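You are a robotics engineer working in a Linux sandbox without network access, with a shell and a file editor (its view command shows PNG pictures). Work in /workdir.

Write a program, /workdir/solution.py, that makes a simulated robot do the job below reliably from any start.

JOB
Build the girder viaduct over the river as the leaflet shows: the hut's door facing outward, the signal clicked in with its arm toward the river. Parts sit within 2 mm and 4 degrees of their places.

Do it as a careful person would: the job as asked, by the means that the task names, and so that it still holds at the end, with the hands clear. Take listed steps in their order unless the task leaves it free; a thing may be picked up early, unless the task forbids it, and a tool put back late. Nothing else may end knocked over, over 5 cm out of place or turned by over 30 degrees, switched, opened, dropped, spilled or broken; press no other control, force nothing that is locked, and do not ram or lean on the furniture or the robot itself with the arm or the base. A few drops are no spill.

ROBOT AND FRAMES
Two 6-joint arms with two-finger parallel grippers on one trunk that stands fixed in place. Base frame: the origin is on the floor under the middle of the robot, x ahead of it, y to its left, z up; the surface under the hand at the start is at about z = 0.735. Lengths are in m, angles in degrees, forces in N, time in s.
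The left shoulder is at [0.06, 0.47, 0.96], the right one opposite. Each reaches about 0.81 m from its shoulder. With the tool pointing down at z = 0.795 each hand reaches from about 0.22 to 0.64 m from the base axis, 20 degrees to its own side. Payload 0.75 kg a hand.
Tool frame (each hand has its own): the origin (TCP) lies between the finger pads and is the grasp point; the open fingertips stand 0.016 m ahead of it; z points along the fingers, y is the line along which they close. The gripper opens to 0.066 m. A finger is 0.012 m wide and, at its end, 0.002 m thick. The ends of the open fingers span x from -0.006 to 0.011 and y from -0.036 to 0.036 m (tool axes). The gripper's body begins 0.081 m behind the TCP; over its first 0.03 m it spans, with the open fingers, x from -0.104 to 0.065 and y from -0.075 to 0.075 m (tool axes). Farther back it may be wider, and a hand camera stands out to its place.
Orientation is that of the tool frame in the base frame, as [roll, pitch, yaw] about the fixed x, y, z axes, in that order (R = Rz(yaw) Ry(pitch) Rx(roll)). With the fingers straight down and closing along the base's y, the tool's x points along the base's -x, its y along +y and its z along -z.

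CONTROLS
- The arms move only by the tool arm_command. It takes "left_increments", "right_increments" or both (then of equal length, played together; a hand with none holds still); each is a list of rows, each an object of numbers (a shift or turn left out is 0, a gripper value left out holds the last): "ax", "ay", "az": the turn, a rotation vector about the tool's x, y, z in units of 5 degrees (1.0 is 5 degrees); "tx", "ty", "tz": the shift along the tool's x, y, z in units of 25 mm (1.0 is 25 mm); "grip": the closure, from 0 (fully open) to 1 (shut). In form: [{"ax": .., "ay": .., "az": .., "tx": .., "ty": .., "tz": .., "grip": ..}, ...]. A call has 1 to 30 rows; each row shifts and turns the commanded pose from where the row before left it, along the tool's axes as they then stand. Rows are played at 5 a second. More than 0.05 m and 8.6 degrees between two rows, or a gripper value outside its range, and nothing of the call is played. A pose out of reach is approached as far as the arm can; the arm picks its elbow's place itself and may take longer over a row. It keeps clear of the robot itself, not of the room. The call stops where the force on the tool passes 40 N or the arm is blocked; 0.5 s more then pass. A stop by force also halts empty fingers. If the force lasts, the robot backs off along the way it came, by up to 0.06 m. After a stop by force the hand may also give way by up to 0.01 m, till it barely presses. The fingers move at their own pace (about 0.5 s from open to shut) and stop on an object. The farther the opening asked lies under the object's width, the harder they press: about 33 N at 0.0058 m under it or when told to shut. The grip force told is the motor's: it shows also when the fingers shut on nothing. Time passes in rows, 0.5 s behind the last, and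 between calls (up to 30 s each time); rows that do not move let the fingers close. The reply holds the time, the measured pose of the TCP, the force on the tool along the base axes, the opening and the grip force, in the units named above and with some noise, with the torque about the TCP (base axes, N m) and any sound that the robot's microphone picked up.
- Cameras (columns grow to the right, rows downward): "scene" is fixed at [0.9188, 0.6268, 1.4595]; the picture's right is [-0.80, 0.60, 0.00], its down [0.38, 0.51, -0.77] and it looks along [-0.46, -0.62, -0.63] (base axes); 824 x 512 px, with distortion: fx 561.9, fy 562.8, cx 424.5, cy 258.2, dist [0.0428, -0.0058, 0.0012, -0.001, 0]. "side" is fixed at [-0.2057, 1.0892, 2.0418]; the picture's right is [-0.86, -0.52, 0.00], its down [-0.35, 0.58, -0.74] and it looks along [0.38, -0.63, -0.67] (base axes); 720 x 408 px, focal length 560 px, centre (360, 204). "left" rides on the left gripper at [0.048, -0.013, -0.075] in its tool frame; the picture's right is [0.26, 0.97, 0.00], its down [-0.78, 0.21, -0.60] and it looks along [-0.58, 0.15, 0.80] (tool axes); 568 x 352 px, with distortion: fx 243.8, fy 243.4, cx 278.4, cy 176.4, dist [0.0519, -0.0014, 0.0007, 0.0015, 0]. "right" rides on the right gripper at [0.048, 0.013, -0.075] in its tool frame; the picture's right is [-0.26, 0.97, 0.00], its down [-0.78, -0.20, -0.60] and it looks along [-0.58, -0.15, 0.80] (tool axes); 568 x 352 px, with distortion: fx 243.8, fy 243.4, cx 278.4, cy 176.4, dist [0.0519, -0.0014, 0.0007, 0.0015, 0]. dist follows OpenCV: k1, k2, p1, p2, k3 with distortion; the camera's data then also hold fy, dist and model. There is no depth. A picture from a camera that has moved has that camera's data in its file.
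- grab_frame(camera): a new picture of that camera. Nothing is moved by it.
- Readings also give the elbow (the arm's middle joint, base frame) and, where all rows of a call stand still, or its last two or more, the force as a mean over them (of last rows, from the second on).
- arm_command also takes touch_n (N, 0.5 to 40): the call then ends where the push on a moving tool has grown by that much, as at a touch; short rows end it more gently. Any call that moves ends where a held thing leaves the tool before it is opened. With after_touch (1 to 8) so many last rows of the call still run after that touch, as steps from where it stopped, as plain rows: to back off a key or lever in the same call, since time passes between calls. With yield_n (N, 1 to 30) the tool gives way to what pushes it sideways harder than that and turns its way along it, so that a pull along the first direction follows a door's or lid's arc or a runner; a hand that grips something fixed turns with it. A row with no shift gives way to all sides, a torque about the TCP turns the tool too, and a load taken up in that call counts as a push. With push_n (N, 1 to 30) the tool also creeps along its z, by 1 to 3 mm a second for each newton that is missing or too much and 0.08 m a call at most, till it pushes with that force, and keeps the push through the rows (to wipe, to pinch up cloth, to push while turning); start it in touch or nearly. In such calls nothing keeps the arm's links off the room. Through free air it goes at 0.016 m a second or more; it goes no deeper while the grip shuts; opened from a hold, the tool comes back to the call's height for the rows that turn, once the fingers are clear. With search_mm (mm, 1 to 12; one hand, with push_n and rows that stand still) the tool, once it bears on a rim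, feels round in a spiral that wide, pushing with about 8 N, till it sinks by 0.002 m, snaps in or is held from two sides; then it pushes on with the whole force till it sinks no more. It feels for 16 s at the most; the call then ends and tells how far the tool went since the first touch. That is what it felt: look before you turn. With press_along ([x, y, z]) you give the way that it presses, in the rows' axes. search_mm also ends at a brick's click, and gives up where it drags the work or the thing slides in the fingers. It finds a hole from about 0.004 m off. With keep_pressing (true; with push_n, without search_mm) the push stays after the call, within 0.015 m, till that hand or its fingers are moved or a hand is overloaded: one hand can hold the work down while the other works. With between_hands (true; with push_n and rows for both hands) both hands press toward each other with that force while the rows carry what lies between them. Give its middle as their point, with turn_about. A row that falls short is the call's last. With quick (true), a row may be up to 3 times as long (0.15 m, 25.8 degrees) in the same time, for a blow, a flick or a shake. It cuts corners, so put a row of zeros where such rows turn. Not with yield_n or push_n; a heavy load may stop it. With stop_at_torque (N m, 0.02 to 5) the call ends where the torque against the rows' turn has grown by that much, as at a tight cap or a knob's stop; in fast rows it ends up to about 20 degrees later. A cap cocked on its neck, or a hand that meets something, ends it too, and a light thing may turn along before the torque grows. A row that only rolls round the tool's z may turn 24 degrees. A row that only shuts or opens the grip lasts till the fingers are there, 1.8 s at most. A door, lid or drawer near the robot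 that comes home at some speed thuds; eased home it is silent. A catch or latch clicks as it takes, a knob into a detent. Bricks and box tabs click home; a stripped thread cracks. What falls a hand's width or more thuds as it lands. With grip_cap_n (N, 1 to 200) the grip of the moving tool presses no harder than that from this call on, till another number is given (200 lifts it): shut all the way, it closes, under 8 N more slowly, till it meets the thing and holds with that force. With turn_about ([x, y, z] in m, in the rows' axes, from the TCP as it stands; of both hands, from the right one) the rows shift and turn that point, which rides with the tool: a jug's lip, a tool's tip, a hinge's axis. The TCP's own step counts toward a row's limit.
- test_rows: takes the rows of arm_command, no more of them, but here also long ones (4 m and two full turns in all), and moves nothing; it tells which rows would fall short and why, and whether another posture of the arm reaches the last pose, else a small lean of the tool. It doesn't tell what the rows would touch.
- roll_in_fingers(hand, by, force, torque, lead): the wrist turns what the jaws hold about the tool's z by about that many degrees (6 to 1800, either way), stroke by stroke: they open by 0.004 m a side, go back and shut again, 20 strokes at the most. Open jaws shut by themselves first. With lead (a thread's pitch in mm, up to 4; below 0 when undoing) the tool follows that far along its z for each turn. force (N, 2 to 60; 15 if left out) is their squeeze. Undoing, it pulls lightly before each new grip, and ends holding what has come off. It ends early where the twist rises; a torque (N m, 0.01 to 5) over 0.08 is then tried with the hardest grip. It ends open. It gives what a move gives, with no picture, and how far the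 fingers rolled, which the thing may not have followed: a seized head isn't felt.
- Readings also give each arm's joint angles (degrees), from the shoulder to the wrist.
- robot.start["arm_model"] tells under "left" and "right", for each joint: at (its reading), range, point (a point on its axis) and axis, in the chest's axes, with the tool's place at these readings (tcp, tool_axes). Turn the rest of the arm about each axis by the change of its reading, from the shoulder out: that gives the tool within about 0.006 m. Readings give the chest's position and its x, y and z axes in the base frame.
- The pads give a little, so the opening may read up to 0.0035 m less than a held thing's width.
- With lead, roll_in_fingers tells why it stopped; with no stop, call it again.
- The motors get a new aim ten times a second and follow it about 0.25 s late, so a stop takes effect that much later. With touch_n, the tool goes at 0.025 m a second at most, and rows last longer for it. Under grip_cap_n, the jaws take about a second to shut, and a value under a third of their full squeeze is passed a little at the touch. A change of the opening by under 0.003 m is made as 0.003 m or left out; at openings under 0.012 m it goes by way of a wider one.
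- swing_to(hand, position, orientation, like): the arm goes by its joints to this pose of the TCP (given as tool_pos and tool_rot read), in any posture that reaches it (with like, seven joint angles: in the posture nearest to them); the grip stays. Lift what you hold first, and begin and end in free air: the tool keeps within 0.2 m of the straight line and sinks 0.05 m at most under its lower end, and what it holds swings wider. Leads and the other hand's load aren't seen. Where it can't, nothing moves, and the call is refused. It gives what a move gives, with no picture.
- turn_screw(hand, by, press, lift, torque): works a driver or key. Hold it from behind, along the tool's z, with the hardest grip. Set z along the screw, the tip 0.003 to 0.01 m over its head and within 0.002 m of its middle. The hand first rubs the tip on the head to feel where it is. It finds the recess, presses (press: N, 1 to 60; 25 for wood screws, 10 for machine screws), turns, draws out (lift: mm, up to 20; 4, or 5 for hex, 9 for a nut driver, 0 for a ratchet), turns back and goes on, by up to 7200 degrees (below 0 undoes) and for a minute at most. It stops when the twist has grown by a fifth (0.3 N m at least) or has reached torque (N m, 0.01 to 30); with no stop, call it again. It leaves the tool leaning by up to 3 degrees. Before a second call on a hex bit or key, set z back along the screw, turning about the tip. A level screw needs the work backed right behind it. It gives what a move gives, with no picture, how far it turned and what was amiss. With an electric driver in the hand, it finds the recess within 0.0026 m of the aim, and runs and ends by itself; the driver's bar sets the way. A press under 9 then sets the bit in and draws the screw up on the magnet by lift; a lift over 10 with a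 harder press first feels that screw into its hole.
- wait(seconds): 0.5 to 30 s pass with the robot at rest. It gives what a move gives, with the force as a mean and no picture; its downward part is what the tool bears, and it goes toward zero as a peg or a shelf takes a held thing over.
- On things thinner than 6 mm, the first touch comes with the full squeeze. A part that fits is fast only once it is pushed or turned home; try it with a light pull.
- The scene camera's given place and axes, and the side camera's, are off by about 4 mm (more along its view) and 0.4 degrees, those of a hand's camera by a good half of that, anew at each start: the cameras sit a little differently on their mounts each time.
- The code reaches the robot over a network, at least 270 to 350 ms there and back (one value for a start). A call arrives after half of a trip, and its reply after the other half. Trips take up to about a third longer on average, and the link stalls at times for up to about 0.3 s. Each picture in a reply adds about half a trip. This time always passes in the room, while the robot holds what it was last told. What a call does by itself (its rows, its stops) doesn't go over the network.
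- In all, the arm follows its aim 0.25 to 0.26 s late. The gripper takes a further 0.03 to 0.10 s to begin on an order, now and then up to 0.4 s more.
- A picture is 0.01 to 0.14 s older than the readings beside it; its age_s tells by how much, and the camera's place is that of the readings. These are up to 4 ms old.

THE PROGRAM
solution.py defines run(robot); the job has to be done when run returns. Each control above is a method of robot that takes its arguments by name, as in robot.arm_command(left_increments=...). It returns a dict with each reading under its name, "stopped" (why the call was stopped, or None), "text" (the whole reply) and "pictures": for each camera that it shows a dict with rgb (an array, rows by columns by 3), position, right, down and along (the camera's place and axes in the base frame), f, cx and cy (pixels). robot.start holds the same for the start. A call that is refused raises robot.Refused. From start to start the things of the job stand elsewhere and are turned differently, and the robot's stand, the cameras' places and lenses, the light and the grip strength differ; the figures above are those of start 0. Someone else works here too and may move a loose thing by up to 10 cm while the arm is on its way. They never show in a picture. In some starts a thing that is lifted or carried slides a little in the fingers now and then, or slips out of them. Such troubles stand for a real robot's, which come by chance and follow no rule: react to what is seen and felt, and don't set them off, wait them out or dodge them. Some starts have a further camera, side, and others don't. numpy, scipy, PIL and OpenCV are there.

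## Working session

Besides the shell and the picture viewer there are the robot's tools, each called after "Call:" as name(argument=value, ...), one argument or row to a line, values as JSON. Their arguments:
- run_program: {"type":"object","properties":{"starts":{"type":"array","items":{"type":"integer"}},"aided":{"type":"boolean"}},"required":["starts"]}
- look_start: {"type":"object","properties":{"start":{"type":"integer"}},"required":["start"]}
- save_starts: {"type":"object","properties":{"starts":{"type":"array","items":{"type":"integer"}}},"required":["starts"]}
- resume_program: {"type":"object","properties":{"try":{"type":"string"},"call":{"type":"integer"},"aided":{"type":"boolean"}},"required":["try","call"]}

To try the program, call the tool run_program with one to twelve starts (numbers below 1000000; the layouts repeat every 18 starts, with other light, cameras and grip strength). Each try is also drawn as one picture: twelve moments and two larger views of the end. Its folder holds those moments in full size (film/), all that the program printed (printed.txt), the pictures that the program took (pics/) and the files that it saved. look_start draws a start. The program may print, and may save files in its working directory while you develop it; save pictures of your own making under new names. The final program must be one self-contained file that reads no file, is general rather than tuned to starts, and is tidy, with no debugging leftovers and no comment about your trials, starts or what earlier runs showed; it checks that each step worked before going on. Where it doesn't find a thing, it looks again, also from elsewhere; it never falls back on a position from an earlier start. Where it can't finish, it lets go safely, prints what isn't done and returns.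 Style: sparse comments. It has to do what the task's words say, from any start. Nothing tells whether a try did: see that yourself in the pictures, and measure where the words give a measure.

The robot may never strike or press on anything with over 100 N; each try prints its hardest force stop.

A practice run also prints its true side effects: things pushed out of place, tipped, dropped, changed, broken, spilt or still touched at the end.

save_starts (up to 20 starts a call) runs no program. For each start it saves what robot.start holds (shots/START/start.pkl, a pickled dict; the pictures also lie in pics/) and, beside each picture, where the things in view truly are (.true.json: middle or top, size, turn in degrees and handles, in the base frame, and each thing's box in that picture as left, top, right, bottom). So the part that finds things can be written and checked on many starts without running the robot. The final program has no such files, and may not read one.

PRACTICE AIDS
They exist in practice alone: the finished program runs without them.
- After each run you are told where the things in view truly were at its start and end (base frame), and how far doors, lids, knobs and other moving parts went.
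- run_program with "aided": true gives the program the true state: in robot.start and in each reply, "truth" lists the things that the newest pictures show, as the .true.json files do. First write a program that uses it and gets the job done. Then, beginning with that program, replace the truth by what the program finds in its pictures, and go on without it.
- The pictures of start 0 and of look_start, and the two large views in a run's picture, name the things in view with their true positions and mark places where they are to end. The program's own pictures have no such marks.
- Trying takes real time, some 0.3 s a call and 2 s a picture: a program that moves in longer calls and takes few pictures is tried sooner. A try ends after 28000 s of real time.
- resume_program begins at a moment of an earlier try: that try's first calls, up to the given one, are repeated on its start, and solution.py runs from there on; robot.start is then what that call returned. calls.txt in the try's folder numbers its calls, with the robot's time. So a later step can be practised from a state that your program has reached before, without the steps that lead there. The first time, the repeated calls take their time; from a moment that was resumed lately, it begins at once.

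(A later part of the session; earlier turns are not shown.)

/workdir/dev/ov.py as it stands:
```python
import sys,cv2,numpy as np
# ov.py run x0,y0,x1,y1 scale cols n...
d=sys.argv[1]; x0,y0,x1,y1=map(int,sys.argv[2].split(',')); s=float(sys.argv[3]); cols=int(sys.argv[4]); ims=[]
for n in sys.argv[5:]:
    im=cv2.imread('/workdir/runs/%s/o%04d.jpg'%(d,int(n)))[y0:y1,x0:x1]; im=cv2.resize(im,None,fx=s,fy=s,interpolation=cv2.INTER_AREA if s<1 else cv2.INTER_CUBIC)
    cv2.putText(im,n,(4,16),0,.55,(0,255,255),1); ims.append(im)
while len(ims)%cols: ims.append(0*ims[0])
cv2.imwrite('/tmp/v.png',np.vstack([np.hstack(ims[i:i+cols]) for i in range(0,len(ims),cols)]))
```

```bash
cd /workdir && cat src/e_view.py src/h_space.py; cat dev/lib.py
```

```text
# ---------------------------------------------------------------- pictures and edges

BINS = 8
CHANNELS = np.array([[0.3, 0.5, 0.2], [0.9, -0.9, 0.0], [-0.3, -0.3, 0.6]], np.float32)


def given_pose(picture):
    return frame(squared(np.c_[picture["right"], picture["down"], picture["along"]]),
                 np.array(picture["position"]) * 1000)


class View:
    """An undistorted picture with the pose of its camera."""

    def __init__(self, picture, pose=None):
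        rgb = np.asarray(picture["rgb"])
        self.pose = given_pose(picture) if pose is None else pose
        self.f = picture["f"]
        self.centre = np.array([picture["cx"], picture["cy"]]) - 0.5
        self.size = np.array(rgb.shape[1::-1])
        given = np.array([[self.f, 0, self.centre[0]], [0, picture.get("fy", self.f), self.centre[1]], [0, 0, 1]])
        ideal = given.copy()
        ideal[1, 1] = self.f
        u, v = cv2.initUndistortRectifyMap(given, np.array(picture.get("dist", np.zeros(5)), float), None, ideal,
                                           tuple(map(int, self.size)), cv2.CV_32FC1)
        self.rgb = cv2.remap(rgb.astype(np.float32), u, v, cv2.INTER_CUBIC, borderMode=cv2.BORDER_REPLICATE)
        self.valid = (u > 3) & (u < self.size[0] - 4) & (v > 4) & (v < self.size[1] - 4)
        self.grain = np.median(np.linalg.norm((self.rgb[::4, 2::2] - self.rgb[::4, :-2:2]) @ CHANNELS.T, axis=2))
        self.distances, self.maps = None, {}

    def rays(self, pixels):
        return np.c_[(pixels - self.centre) / self.f, np.ones(len(pixels))]

    def project(self, points):
        local = (points - self.pose[:3, 3]) @ self.pose[:3, :3]
        depth = local[..., 2]
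        return local[..., :2] / np.maximum(depth, 1e-3)[..., None] * self.f + self.centre, depth

    def index(self, pixels):
        """Rows and columns of these pixels, kept within the picture."""
        return (np.clip(pixels[..., 1] + 0.5, 0, self.size[1] - 1).astype(int),
                np.clip(pixels[..., 0] + 0.5, 0, self.size[0] - 1).astype(int))

    def shows(self, pixels):
        return self.valid[self.index(pixels)]

    def colours(self, pixels):
        flat = pixels.reshape(len(pixels), -1, 2).astype(np.float32)
        return cv2.remap(self.rgb, flat, None, cv2.INTER_LINEAR,
                         borderMode=cv2.BORDER_REPLICATE).reshape(pixels.shape[:-1] + (3,))

    def edge_map(self, width):
        """For each direction, how near each pixel is to an edge, less what clutter gives by chance."""
        if self.distances is None:
            smooth = cv2.GaussianBlur(self.rgb, (0, 0), 0.7) @ CHANNELS.T
            gain = 110 / (cv2.GaussianBlur(smooth[..., 0], (0, 0), 2) + 25)[..., None]
            gx, gy = (cv2.Sobel(smooth, cv2.CV_32F, *d) * gain for d in ((1, 0), (0, 1)))
            angle = 0.5 * np.arctan2(2 * (gx * gy).sum(2), (gx * gx - gy * gy).sum(2))
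            size = np.sqrt((gx * gx + gy * gy).sum(2))
            edge = cv2.Canny((size * np.cos(angle)).astype(np.int16), (size * np.sin(angle)).astype(np.int16),
                             20, 42, L2gradient=True) > 0
            edge &= self.valid
            turn = angle / np.pi * BINS
            self.distances = np.array([8 * cv2.distanceTransform(
                (~(edge & (np.abs((turn - k + BINS / 2) % BINS - BINS / 2) < 0.95))).astype(np.uint8), cv2.DIST_L2, 3)
                for k in range(BINS)]).clip(0, 255).astype(np.uint8)
        if width not in self.maps:
            near = np.float32(100 * np.exp(-0.5 * (np.arange(256) / 8 / width) ** 2))[self.distances]
            span = int(6 * width + 9)
            self.maps[width] = np.array([np.rint(m - 0.7 * cv2.blur(m, (span, span))) for m in near], np.int8) * self.valid
        return self.maps[width]


class Edges:
    """The points on a posed model's edges that a view should show."""

    def __init__(self, stage, model, T, gap=3.5):
        view = self.view = stage.view
        X = apply(T, model.points)
        pixel, depth = view.project(X)
        tangent = view.project(X + 0.05 * model.along @ T[:3, :3].T)[0] - pixel
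        scale = np.linalg.norm(tangent, axis=1) / 0.05 + 1e-6
        stride = np.ceil(gap / (scale * model.step)).astype(int)
        k = np.nonzero((depth > 20) & view.shows(pixel) & (model.rank % stride == stride // 2)
                       & (model.to_end * scale > 1.2))[0]
        normal = unit(tangent[k] @ [[0, 1], [-1, 0]])
        taps = pixel[k] + np.array([0, -0.9, 0.9, -2.4, 2.4])[:, None, None] * normal
        hit, solid, side = stage.cast(taps.reshape(-1, 2))
        hit, tones = hit.reshape(5, -1), stage.tones(solid, side).reshape(5, -1, 3)
        known = solid.reshape(5, -1) >= 0
        clear = (hit[0] > depth[k] - 0.4) & (hit[1:].min(0) > depth[k] * 0.955 - 2)
        clean = (np.abs(tones[1] - tones[3]).max(1) < 0.03) & (np.abs(tones[2] - tones[4]).max(1) < 0.03)
        face = np.where(solid >= 0, solid * 6 + side, -1).reshape(5, -1)
        crease = (face[1] != face[2])
        ok = clear & crease
        k = self.index = k[ok]
        self.points, self.pixel, self.normal, self.depth = X[k], pixel[k], normal[ok], depth[k]
        self.line = model.line[k]
        self.step = (tones[2] - tones[1])[ok]
        self.known = (known[1] & known[2])[ok]
        self.clean = clean[ok]
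        self.contrast = np.where(self.known, np.clip(np.linalg.norm(self.step * (1, 2, 2), axis=1) / 0.3, 0.3, 1), 0.7)
        self.bin = np.round(np.arctan2(self.normal[:, 1], self.normal[:, 0]) / np.pi * BINS).astype(int) % BINS
        slope = np.c_[self.normal, -(self.normal * (self.pixel - view.centre)).sum(1) / view.f]
        pull = slope * (view.f / self.depth)[:, None] @ view.pose[:3, :3].T
        self.jacobian = np.c_[pull, np.cross(self.points - T[:3, 3], pull)]

    def __len__(self):
        return len(self.index)

    def measure(self, reach):
        """Finds up to three likely edges across each point: their offsets in pixels, and their credit."""
        self.found, self.credit = np.zeros((2, len(self), 3))
        if not len(self):
            return self
        s = np.arange(-reach - 2, reach + 2.1, 0.5)
        across = self.pixel[:, None] + s[:, None] * self.normal[:, None]
        tangent = self.normal[:, None] @ [[0, 1], [-1, 0]]
        profile = sum(self.view.colours(across + a * tangent) for a in (-1.2, 0, 1.2)) / 3
        slope = (profile[:, 3:-1] + 0.7 * profile[:, 4:] - profile[:, 1:-3] - 0.7 * profile[:, :-4]) @ CHANNELS.T
        size = np.linalg.norm(slope, axis=2)
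        before, at, after = size[:, 1:-3], size[:, 2:-2], size[:, 3:-1]
        where = s[4:-4] + 0.25 * (before - after) / np.minimum(before + after - 2 * at, -1e-6)
        tone = tone_of(profile)
        step = tone[:, 7:-1] - tone[:, 1:-7]
        strength = (at / np.hypot(0.05 * (profile[:, 4:-4].mean(2) + 25), 2.2 * self.view.grain)) ** 3
        wanted = 0.8 * self.step[:, None]
        slack = np.array([0.25, 0.06, 0.07]) + 0.45 * np.abs(wanted) + 0.1 * np.abs(step[..., :1])
        agree = np.where(self.known[:, None], np.exp(-0.3 * (((step - wanted) / slack) ** 2).sum(2)), 0.6)
        credit = (at >= before) * (at > after) * strength / (1 + strength) * (0.08 + 0.92 * agree)
        credit *= self.view.shows(across[:, 4:-4])
        best = np.argsort(-credit, 1)[:, :3]
        self.credit = np.take_along_axis(credit, best, 1)
        self.found = np.take_along_axis(where, best, 1) * (self.credit > 0)
        return self

    def match(self, shift, width):
        """Weight and mean offset of the found edges, given how far each point is thought to have moved."""
        odds = self.credit * np.exp(-0.5 * ((self.found - shift[:, None]) / width) ** 2)
        total = odds.sum(1)
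        return total / (total + 0.15), (odds * self.found).sum(1) / (total + 1e-12)

    def precision(self, weight, width):
        """Weights for a least-squares fit; the points of one edge share their errors."""
        count = np.bincount(self.line, weight, 1)[self.line]
        shared = 0.12 ** 2 + (0.08 * self.view.f / self.depth) ** 2 + np.where(self.clean, 0, 0.3 ** 2)
        return weight / (0.3 * width ** 2 + 0.05 + 0.5 * count * shared)

    def information(self, shift, width):
        weight, target = self.match(shift, width)
        return self.precision(weight, width), target

    def support(self, shift=None, width=0.8):
        """The share of the expected edges that is there."""
        weight = self.match(np.zeros(len(self)) if shift is None else shift, width)[0]
        return weight @ self.contrast / (self.contrast.sum() + 2)


def sweep(groups, origin, cov, rng, count=700):
    """Random search for the nudge about origin that best lays edge points on the pictures' edges."""
    root = np.linalg.cholesky(cov + 1e-12 * np.eye(6))
    sets, wander = [], []
    for e in groups:
        if len(e):
            k = rng.permutation(len(e))[:max(8, int(330 * len(e) / sum(map(len, groups))))]
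            arm = e.points[k] - origin
            moved = e.points[k] + 0.01 * (root.T[:, None, :3] + np.cross(root.T[:, None, 3:], arm))
            slope = ((e.view.project(moved)[0] - e.pixel[k]) / 0.01).reshape(6, -1).astype(np.float32)
            sets.append((e, k, slope))
            wander.append(slope)
    wander = np.concatenate(wander, 1)
    metric = 2 * wander @ wander.T / wander.shape[1]
    mass = sum(e.contrast[k].sum() for e, k, _ in sets)
    tries = rng.standard_normal((3 * count, 6)) * 1.2
    tries[0] = 0
    widths = [w for w in (6, 6, 3, 3) if np.trace(metric) > 1.5 * w * w] + [1.5, 1.5, 1.5]
    for n, width in enumerate(widths):
        score = -0.002 * (tries ** 2).sum(1)
        for e, k, slope in sets:
            rows, cols = e.view.index(e.pixel[k].astype(np.float32) + (tries.astype(np.float32) @ slope).reshape(len(tries), -1, 2))
            score += e.view.edge_map(width)[e.bin[k], rows, cols] @ e.contrast[k] / (100 * mass)
        order = np.argsort(-score)[:250]
        peaks = [order[0]]
        for i in order:
            d = tries[peaks] - tries[i]
            if len(peaks) < 14 and np.einsum("ni,ij,nj->n", d, metric, d).min() > (0.9 * width) ** 2:
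                peaks.append(i)
        if n == len(widths) - 1:
            return tries[peaks] @ root.T, score[peaks]
        jitter = np.linalg.cholesky(np.linalg.inv(1.5 * np.eye(6) + metric / (0.55 * width) ** 2))
        parents = np.array(peaks)[(rng.random(count) ** 2 * len(peaks)).astype(int)]
        tries = np.r_[tries[peaks], tries[parents] + rng.standard_normal((count, 6)) @ jitter.T * rng.uniform(0.3, 1.2, (count, 1))]


# ---------------------------------------------------------------- free space

CELL, CORNER, CELLS = 1.5, np.array([0.0, -900.0]), (732, 1200)
MARGINS = np.array([1.5, 3, 6, 12, 24, 48])
HEADROOM = np.array([0.8, 2, 5, 10, 20, 40])


def studs(solids, spacing):
    """Points on the faces of these solids, about so far apart."""
    points = []
    for v in solids:
        sizes = [np.linalg.norm(v[EDGES[k:k + 4, 0]] - v[EDGES[k:k + 4, 1]], axis=1).max() for k in (0, 4, 8)]
        t = np.array(list(itertools.product(*(np.linspace(0, 1, int(size / spacing) + 2) for size in sizes))))
        t = t[(t % 1 == 0).any(1)]
        points.append(np.where(CORNERS, t[:, None], 1 - t[:, None]).prod(2) @ v)
    points = np.concatenate(points)
    return points[np.unique(np.round(points / (0.4 * spacing)), axis=0, return_index=True)[1]]


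def depth_in(solids, points):
    """How deep each point lies in these solids; outside, at most minus its distance."""
    normals, offsets = planes_of(solids)
    flat = points.reshape(-1, 3)
    depth = np.full(len(flat), -1e9)
    for n, d in zip(normals, offsets):
        depth = np.maximum(depth, (d - flat @ n.T).min(1))
    return depth.reshape(points.shape[:-1])


FINGER_STUDS = {s: (studs(FINGERS[s].solids[:1], 5), studs(FINGERS[s].solids[1:], 11)) for s in SIDES}
PALM_STUDS = {hand: studs(PALMS[hand].solids, 17) for hand in HANDS}
PART_STUDS = {kind: studs(MODELS[kind].solids, 8) for kind in KIT}
PADDED = {  # what is thin enough to pass between these points
    MODELS["signal"]: Model([(box(16, 16, (0, 118)), "black"), (box((-28, 13), (-9, 4), (90, 102)), "black")])}


def probe(hand, width, load=None):
    """Points of a gripper and of its load in the tool's frame, and the number of the margin that each needs."""
    groups = [(points + (0, s * width / 2, 0), level) for s in SIDES for level, points in enumerate(FINGER_STUDS[s])]
    groups.append((PALM_STUDS[hand], 2))
    if load is not None:
        groups.append((apply(load[1], PART_STUDS[load[0]]), 0))
    return np.concatenate([g[0] for g in groups]), np.concatenate([np.full(len(g[0]), g[1]) for g in groups])


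def stamp(height, model, T):
    normals = model.normals @ T[:3, :3].T
    for corners, n, d in zip(apply(T, model.solids), normals, model.offsets + normals @ T[:3, 3]):
        low = np.clip((corners.min(0)[:2] - CORNER) / CELL - 1, 0, CELLS).astype(int)
        high = np.clip((corners.max(0)[:2] - CORNER) / CELL + 2, 0, CELLS).astype(int)
        x, y = (CORNER[k] + CELL * (np.arange(low[k], high[k]) + 0.5) for k in (0, 1))
        up = np.where(np.abs(n[:, 2]) < 1e-3, 1e-3, n[:, 2])
        d = d + 0.5 * (1 - np.abs(up))
        z = ((d[:, None] - n[:, :1] * x)[:, :, None] - (n[:, 1:2] * y)[:, None]) / up[:, None, None]
        top = np.minimum(z[up > 0].min(0), corners[:, 2].max())
        patch = height[low[0]:high[0], low[1]:high[1]]
        np.maximum(patch, np.where(top >= z[up < 0].max(0), top, 0), out=patch)


class Terrain:
    """The height of all that is on the table, widened by each of the margins."""

    def __init__(self, ground, posed):
        height = ground.copy()
        for model, T in posed:
            stamp(height, PADDED.get(model, model), T)
        self.bare, layers = height, []
        for grow in np.diff(np.r_[0, MARGINS]) / CELL:
            shape = (cv2.MORPH_ELLIPSE, (int(2 * grow) + 1,) * 2) if grow < 5 else (cv2.MORPH_RECT, (int(1.8 * grow) | 1,) * 2)
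            layers.append(cv2.dilate(layers[-1] if layers else height, cv2.getStructuringElement(*shape)))
        self.layers = np.array(layers)

    @staticmethod
    def cells(points):
        return tuple(np.clip((points[..., k] - CORNER[k]) / CELL, 0, CELLS[k] - 1).astype(int) for k in (0, 1))

    def room(self, poses, points, levels):
        """How far these points could sink at each pose before one of them comes within its margin of something."""
        levels = np.minimum(levels, len(MARGINS) - 1)
        points = apply(np.float32(poses), np.float32(points))
        return (points[..., 2] - HEADROOM[levels] - self.layers[(levels, *self.cells(points))]).min(-1)
import sys,pickle,os,time,glob,json
D='/workdir/'
for f in sorted(glob.glob(os.environ.get('SRC',D+'src')+'/*.py')): exec(compile(open(f).read(),f,'exec'))
np.set_printoptions(suppress=True,precision=2,linewidth=190)
sys.path.insert(0,D+'dev')
from mont import mont
def draw(v,E,box=None,s=1):
    x0,y0,x1,y1=box or (0,0,*v.size); im=cv2.resize(v.rgb[y0:y1,x0:x1],None,fx=s,fy=s,interpolation=cv2.INTER_CUBIC); im=(255*(im.clip(0,255)/255)**.75).astype(np.uint8)
    for e in E:
        w=e.match(np.zeros(len(e)),.8)[0] if hasattr(e,'credit') else np.ones(len(e))
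        for q,c in zip(e.pixel,w): cv2.circle(im,tuple(((q-(x0,y0)+.5)*s*4-2).astype(int)),3 if s<1.6 else 5,(255,0,255) if c>.4 else (0,255,255),-1,cv2.LINE_AA,2)
    return im
def overlay(w,v,cam,box=None,s=1):
    return draw(v,[e.measure(2.5) for _,e,_ in w.sight(v,cam,w.bodies())],box,s)
def deg(d): return np.r_[d[:3],d[3:]/DEG]
NAMES={'long track deck':'long deck','short track deck':'short deck','brick hut':'hut','semaphore signal':'signal'}
def truth(s):
    th={}
    for f in glob.glob(D+f'shots/{s%18}/pics/000_*.true.json'):
        for t in json.load(open(f))['things']: th[(t['name'],tuple(t['centre']))]=t
    return [dict(t,kind=NAMES.get(t['name'],t['name']),p=np.array(t['centre'])*1000) for k,t in sorted(th.items())]
RIV={0:(605,-50),1:(505,0),7:(505,0),2:(555,50),17:(555,50),3:(505,50),4:(505,50),5:(505,50),13:(505,50),6:(505,100),8:(455,-50),9:(555,0),10:(555,0),11:(605,150),12:(555,100),14:(555,150),15:(505,-50),16:(505,-50)}
LOG=print
def start_of(s): return pickle.load(open(D+f'shots/{s}/start.pkl','rb'))
def REC(*a): pass
def DUMP(*a): pass
class Unpk(pickle.Unpickler):
    def persistent_load(self,p):
        if p[0]=='none': return None
        if p[0]=='class': return globals()[p[1]]
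        k=p[1]
        return MODELS[k] if isinstance(k,str) else {'F':FINGERS,'P':PALMS,'U':[UPPER_ARM],'L':[FOREARM]}[k[0]][k[1]]
def load(f):
    return Unpk(open(f,'rb')).load()
def thaw(views):
    for v in views: v.rgb=v.rgb.astype(np.float32); v.grain=np.median(np.linalg.norm((v.rgb[::4, 2::2] - v.rgb[::4, :-2:2]) @ CHANNELS.T, axis=2))
    return views
def survey_of(d):
    w,V=load(d+'/survey.pkl'); thaw(V)
    st,tape=pickle.load(open(d+'/tape.pkl','rb')); P=[r['pictures'][k['camera']] for n,k,r in tape if n=='grab_frame']
    for v,p in zip(V,P):
        old=v.pose
        if v.camera in HANDS:
            a=w.arms[v.camera]; q=inverse(shifted(given_pose(p)@inv(a.mount),-a.shoulder)); v.pose=a.pose(q)@a.camera.local
            v.arms=[(m,v.pose@inv(old)@T) for m,T in v.arms]
    return w,V
FITS=[]
def SHOW(*a): pass
def TRUE(*a): pass
def tape_of(run,upto=10**9):
    T=[]
    with open(D+f'runs/{run}/tape.bin','rb') as f:
        while len(T)<upto:
            try: T.append(pickle.load(f))
            except EOFError: break
    return T
def views_at(w,T,calls):
    V=[]
    for i,(n,k,r,_) in enumerate(T[:max(calls)],1):
        if n!='grab_frame': w.read(r)
        if i in calls:
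            v=View(r['pictures'][k['camera']]); v.camera=k['camera']; w.observe(v,v.camera); v.arms=w.moving(v.camera); V.append(v)
    return V
def degs(d): return " ".join("%.1f" % x for x in np.r_[d[:3], d[3:] / DEG])
```

```bash
cd /workdir && for x in "026_start43 126 160" "026_start43 216 250" "034_start39 88 125" "034_start44 134 165" "034_start56 580 615"; do set -- $x; echo "== $1"; awk -v a=$2 -v b=$3 '$1>=a && $1<=b' runs/$1/log.txt | grep "PLAN\|search\|TROUBLE\|shut" | cut -c1-150; done; echo; grep "PLAN\|search\|TROUBLE\|IN " runs/024_start34/log.txt | cut -c1-170 | tail -22
```

```text
== 026_start43
 131   377  398 shut 51.1 52 [ 0.6 -0.6 -0.4] 36.0
 132   379  401 TROUBLE the abutment slipped out of the right hand
 149   416  438 search [ 606.6 -412.8  780. ] 0.7 missing [] []
 149   416  449 PLAN [2] abutment  r w52 c[-8, 0, 30] > l w26 c[-6, 0, 56] > lean 0 tilt 0 lee 25 elb 64 gap 7 cost 11.7
 158   454  474 shut 51.1 52 [-0.4  0.  -0. ] 36.0
== 026_start43
 217   588  633 shut 25.3 26 [ 0.6 -0.3  0.3] 36.0
 220   591  639 PLAN [3] abutment  r w25 c[-6, 0, 56] > lean 0 tilt 1 lee 25 elb 64 gap 7 cost 0.0
 222   602  649 TROUBLE the abutment slipped out of the right hand
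 239   639  696 search [ 522.5 -185.1  802. ] 0.7 missing [] []
 239   639  697 PLAN [3] abutment  r w38 c[0, 15, 16] > lean 0 tilt 40 lee 16 elb 102 gap 7 cost 1.8
 249   667  718 shut 37.0 38 [-0.3  0.1 -0.1] 49.0
== 034_start39
  94   277  272 shut 27.3 28.0 [ 0.6  0.3 -0.2] 49.0
  95   280  276 TROUBLE the low pier slipped out of the left hand
 110   311  400 search [571.4 278.1 769.2] 0.7 missing [] []
 110   311  400 PLAN [1] low pier  l w28 c[0, 0, 49] > lean 0 tilt 40 lee 10 elb 49 gap 7 cost 1.9
 119   335  419 shut 27.3 28.0 [-0.6  0.6 -0.4] 36.0
 122   339  425 PLAN [1] low pier  l w27 c[0, 0, 49] > lean 0 tilt 40 lee 10 elb 48 gap 7 cost 1.0
== 034_start44
 135   380  385 shut 27.3 28.0 [ 0.3  0.7 -0.4] 36.0
 138   383  396 PLAN [1] low pier  l w27 c[0, 1, 48] > r w20 c[0, -11, 18] > lean 0 tilt 50 lee 27 elb 102 gap 7 cost 12.6
 139   389  401 TROUBLE the low pier slipped out of the left hand
 156   425  558 search [549.9 225.9 801.9] 0.7 missing [] []
 156   425  567 PLAN [1] low pier  l w52 c[0, 0, 50] > r w44 c[0, 0, 18] > lean 0 tilt 50 lee 26 elb 97 gap 7 cost 13.7
== 034_start56
 581  1258 1595 shut 42.8 44 [-0.4 -0.2  0.9] 36.0
 584  1262 1602 PLAN [11] short deck  r w43 c[21, 0, 5] > l w44 c[-11, 0, 6] > lean 0 tilt 30 lee 23 elb 66 gap 7 cost 12.0
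 585  1267 1606 TROUBLE the short deck slipped out of the right hand
 606  1329 1659 search [ 399.4 -192.5  829.3] 0.7 missing [] []
 606  1329 1669 PLAN [11] short deck  r w44 c[22, 0, 5] > l w44 c[0, 0, 6] > lean 0 tilt 50 lee 22 elb 72 gap 7 cost 13.0
 615  1363 1694 shut 42.8 44 [ 0.6  0.1 -0.1] 36.0

 841  2322 2364 search None 0.7 missing ['tall pier'] []
 841  2322 2370 search None 0.62 missing ['tall pier'] []
 841  2322 2373 TROUBLE no tall pier was in sight
 895  2499 2489 search None 0.7 missing ['tall pier'] []
 895  2499 2496 search None 0.62 missing ['tall pier'] []
 895  2499 2499 TROUBLE no tall pier was in sight
 952  2682 2615 search None 0.7 missing ['tall pier'] []
 952  2682 2622 search None 0.62 missing ['tall pier'] []
 952  2682 2625 TROUBLE no tall pier was in sight
1006  2854 2737 search None 0.7 missing ['tall pier'] []
1006  2854 2744 search None 0.62 missing ['tall pier'] []
1006  2854 2746 TROUBLE no tall pier was in sight
1061  3032 2860 search None 0.7 missing ['tall pier'] []
1061  3032 2867 search None 0.62 missing ['tall pier'] [('tall pier', 0.44)]
1073  3081 2904 search None 0.56 missing ['tall pier'] []
1073  3081 2908 TROUBLE no tall pier was in sight
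1130  3261 3023 search None 0.7 missing ['tall pier'] []
1130  3261 3028 search None 0.62 missing ['tall pier'] []
1130  3261 3031 TROUBLE no tall pier was in sight
1187  3446 3142 search None 0.7 missing ['tall pier'] []
1187  3446 3147 search None 0.62 missing ['tall pier'] []
1187  3446 3149 TROUBLE no tall pier was in sight
```

```bash
cd /workdir && grep "search\|look" runs/024_start34/log.txt | sed -n '20,45p' | cut -c1-110; ls runs/024_start34/*.pkl; ls runs/024_start34/o00[6-9]*.jpg | tr '\n' ' '; python dev/ov.py 024_start34 0,0,1136,704 0.6 2 $(ls runs/024_start34/o00[7-8]*.jpg | head -4 | sed 's/.*o0*//; s/.jpg//')
```

```text
  71   228  434 look left 0.74 
  74   235  441 look left 0.75 
  77   244  449 look left 0.76 
  80   253  458 look left 0.72 
  82   255  461 look scene 0.77 
  82   255  465 search [500.1 209.4 822.7] 0.7 missing [] []
  85   267  476 look left 0.74 tall pier 0.78 moved 0.1 0.7 -0.9 1.1 0.6 0.3 
  93   281  493 look left 0.73 tall pier 0.7 moved 2.2 -0.0 -1.8 -0.1 0.4 -0.5 
  97   295  513 look left 0.76 tall pier 0.68 moved -0.1 -0.1 0.2 0.3 0.2 0.3 
 105   306  533 look left 0.68 tall pier 0.66 moved 0.3 -0.2 -0.2 0.3 0.2 0.3 
 109   312  543 look left 0.76 tall pier 0.72 moved 0.0 0.3 -0.2 -0.3 -0.1 -0.0 
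 113   326  567 look left 0.75 low pier 0.78 moved -0.1 0.1 0.2 0.2 -0.0 0.1 
 121   339  583 look left 0.76 low pier 0.72 moved -0.4 -0.1 -0.1 -0.0 -0.2 -0.3 
 124   349  600 look left 0.75 low pier 0.69 moved -0.0 0.1 -0.0 -0.2 -0.1 -0.2 
 128   363  619 look right 0.7 low pier 0.7 moved 0.6 -0.2 0.3 -0.0 0.0 0.2 
 140   389  654 look right 0.71 low pier 0.66 moved -0.1 -0.2 0.4 0.0 -0.5 -0.6 
 143   396  665 look right 0.69 low pier 0.63 moved -0.2 -0.1 0.1 0.1 -0.4 0.1 
 148   413  687 look left 0.73 low pier 0.73 moved 0.5 -0.1 -0.6 0.1 1.0 0.9 
 160   443  727 look left 0.74 low pier 0.68 moved 0.4 0.1 0.5 0.2 -0.1 -0.4 
 165   466  761 look left 0.72 low pier 0.64 moved -0.5 0.0 0.0 -0.2 -0.3 0.2 
 169   479  778 look right 0.76 low pier 0.74 moved 0.5 -0.4 -0.5 0.4 -0.4 0.1 
 180   503  811 look right 0.76 low pier 0.66 moved -0.3 -0.0 0.3 -0.1 -0.1 0.9 
 183   509  822 look right 0.78 low pier 0.67 moved -0.0 0.1 -0.1 -0.0 -0.0 -0.1 
 191   520  841 look right 0.77 low pier 0.66 moved 0.3 0.4 -0.1 -0.4 0.2 0.1 
 195   527  850 look right 0.78 low pier 0.76 moved -0.0 0.1 0.3 0.1 -0.0 0.1 
 199   548  876 look right 0.76 abutment 0.75 moved -0.4 0.3 0.2 0.5 -0.8 -0.5 
runs/024_start34/recs.pkl
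runs/024_start34/s0.pkl
runs/024_start34/s1.pkl
runs/024_start34/s2.pkl
runs/024_start34/s3.pkl
runs/024_start34/s4.pkl
runs/024_start34/s5.pkl
runs/024_start34/tape.pkl
runs/024_start34/o0067.jpg runs/024_start34/o0071.jpg runs/024_start34/o0074.jpg runs/024_start34/o0077.jpg runs/024_start34/o0080.jpg runs/024_start34/o0082.jpg runs/024_start34/o0085.jpg runs/024_start34/o0093.jpg runs/024_start34/o0097.jpg 
```

View /tmp/v.png

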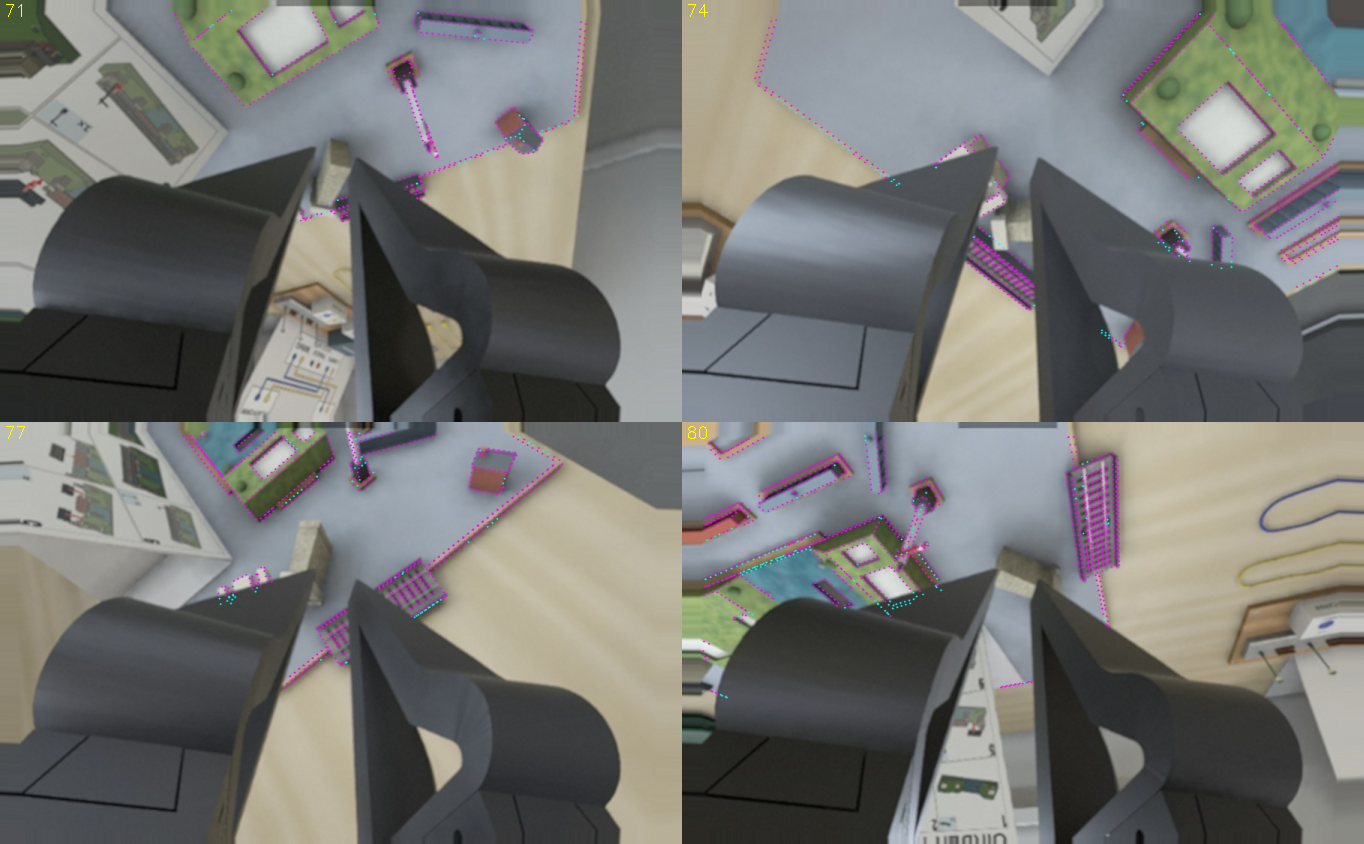

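```bash
cd /workdir && ls && wc -l src/*.py && cat dev/build.py && diff -r src /tmp/src_034 && echo same
```

```text
dev
exp
pics
runs
shots
solution.py
src
start0
    91 src/a_math.py
    23 src/b_tones.py
   145 src/c_solids.py
   192 src/d_parts.py
   194 src/e_view.py
   110 src/f_arm.py
   297 src/g_world.py
    83 src/h_space.py
   237 src/i_rig.py
   298 src/j_find.py
   205 src/k_plan.py
   327 src/l_skills.py
   273 src/m_main.py
  2475 total
import glob,sys,re
final='final' in sys.argv
src=''.join(open(f).read() for f in sorted(glob.glob('/workdir/src/*.py')))
if final:
    src=''.join(l for l in src.splitlines(True) if not l.rstrip().endswith('#dev'))
else:
    src+=open('/workdir/dev/hooks.py').read()
    for a in sys.argv[1:]: src+='\n'+open(a).read()
    src+='\nrun=wrapped(run)\n'
open('/workdir/solution.py','w').write(src); compile(src,'solution.py','exec'); print(len(src.splitlines()),'lines')
same
```

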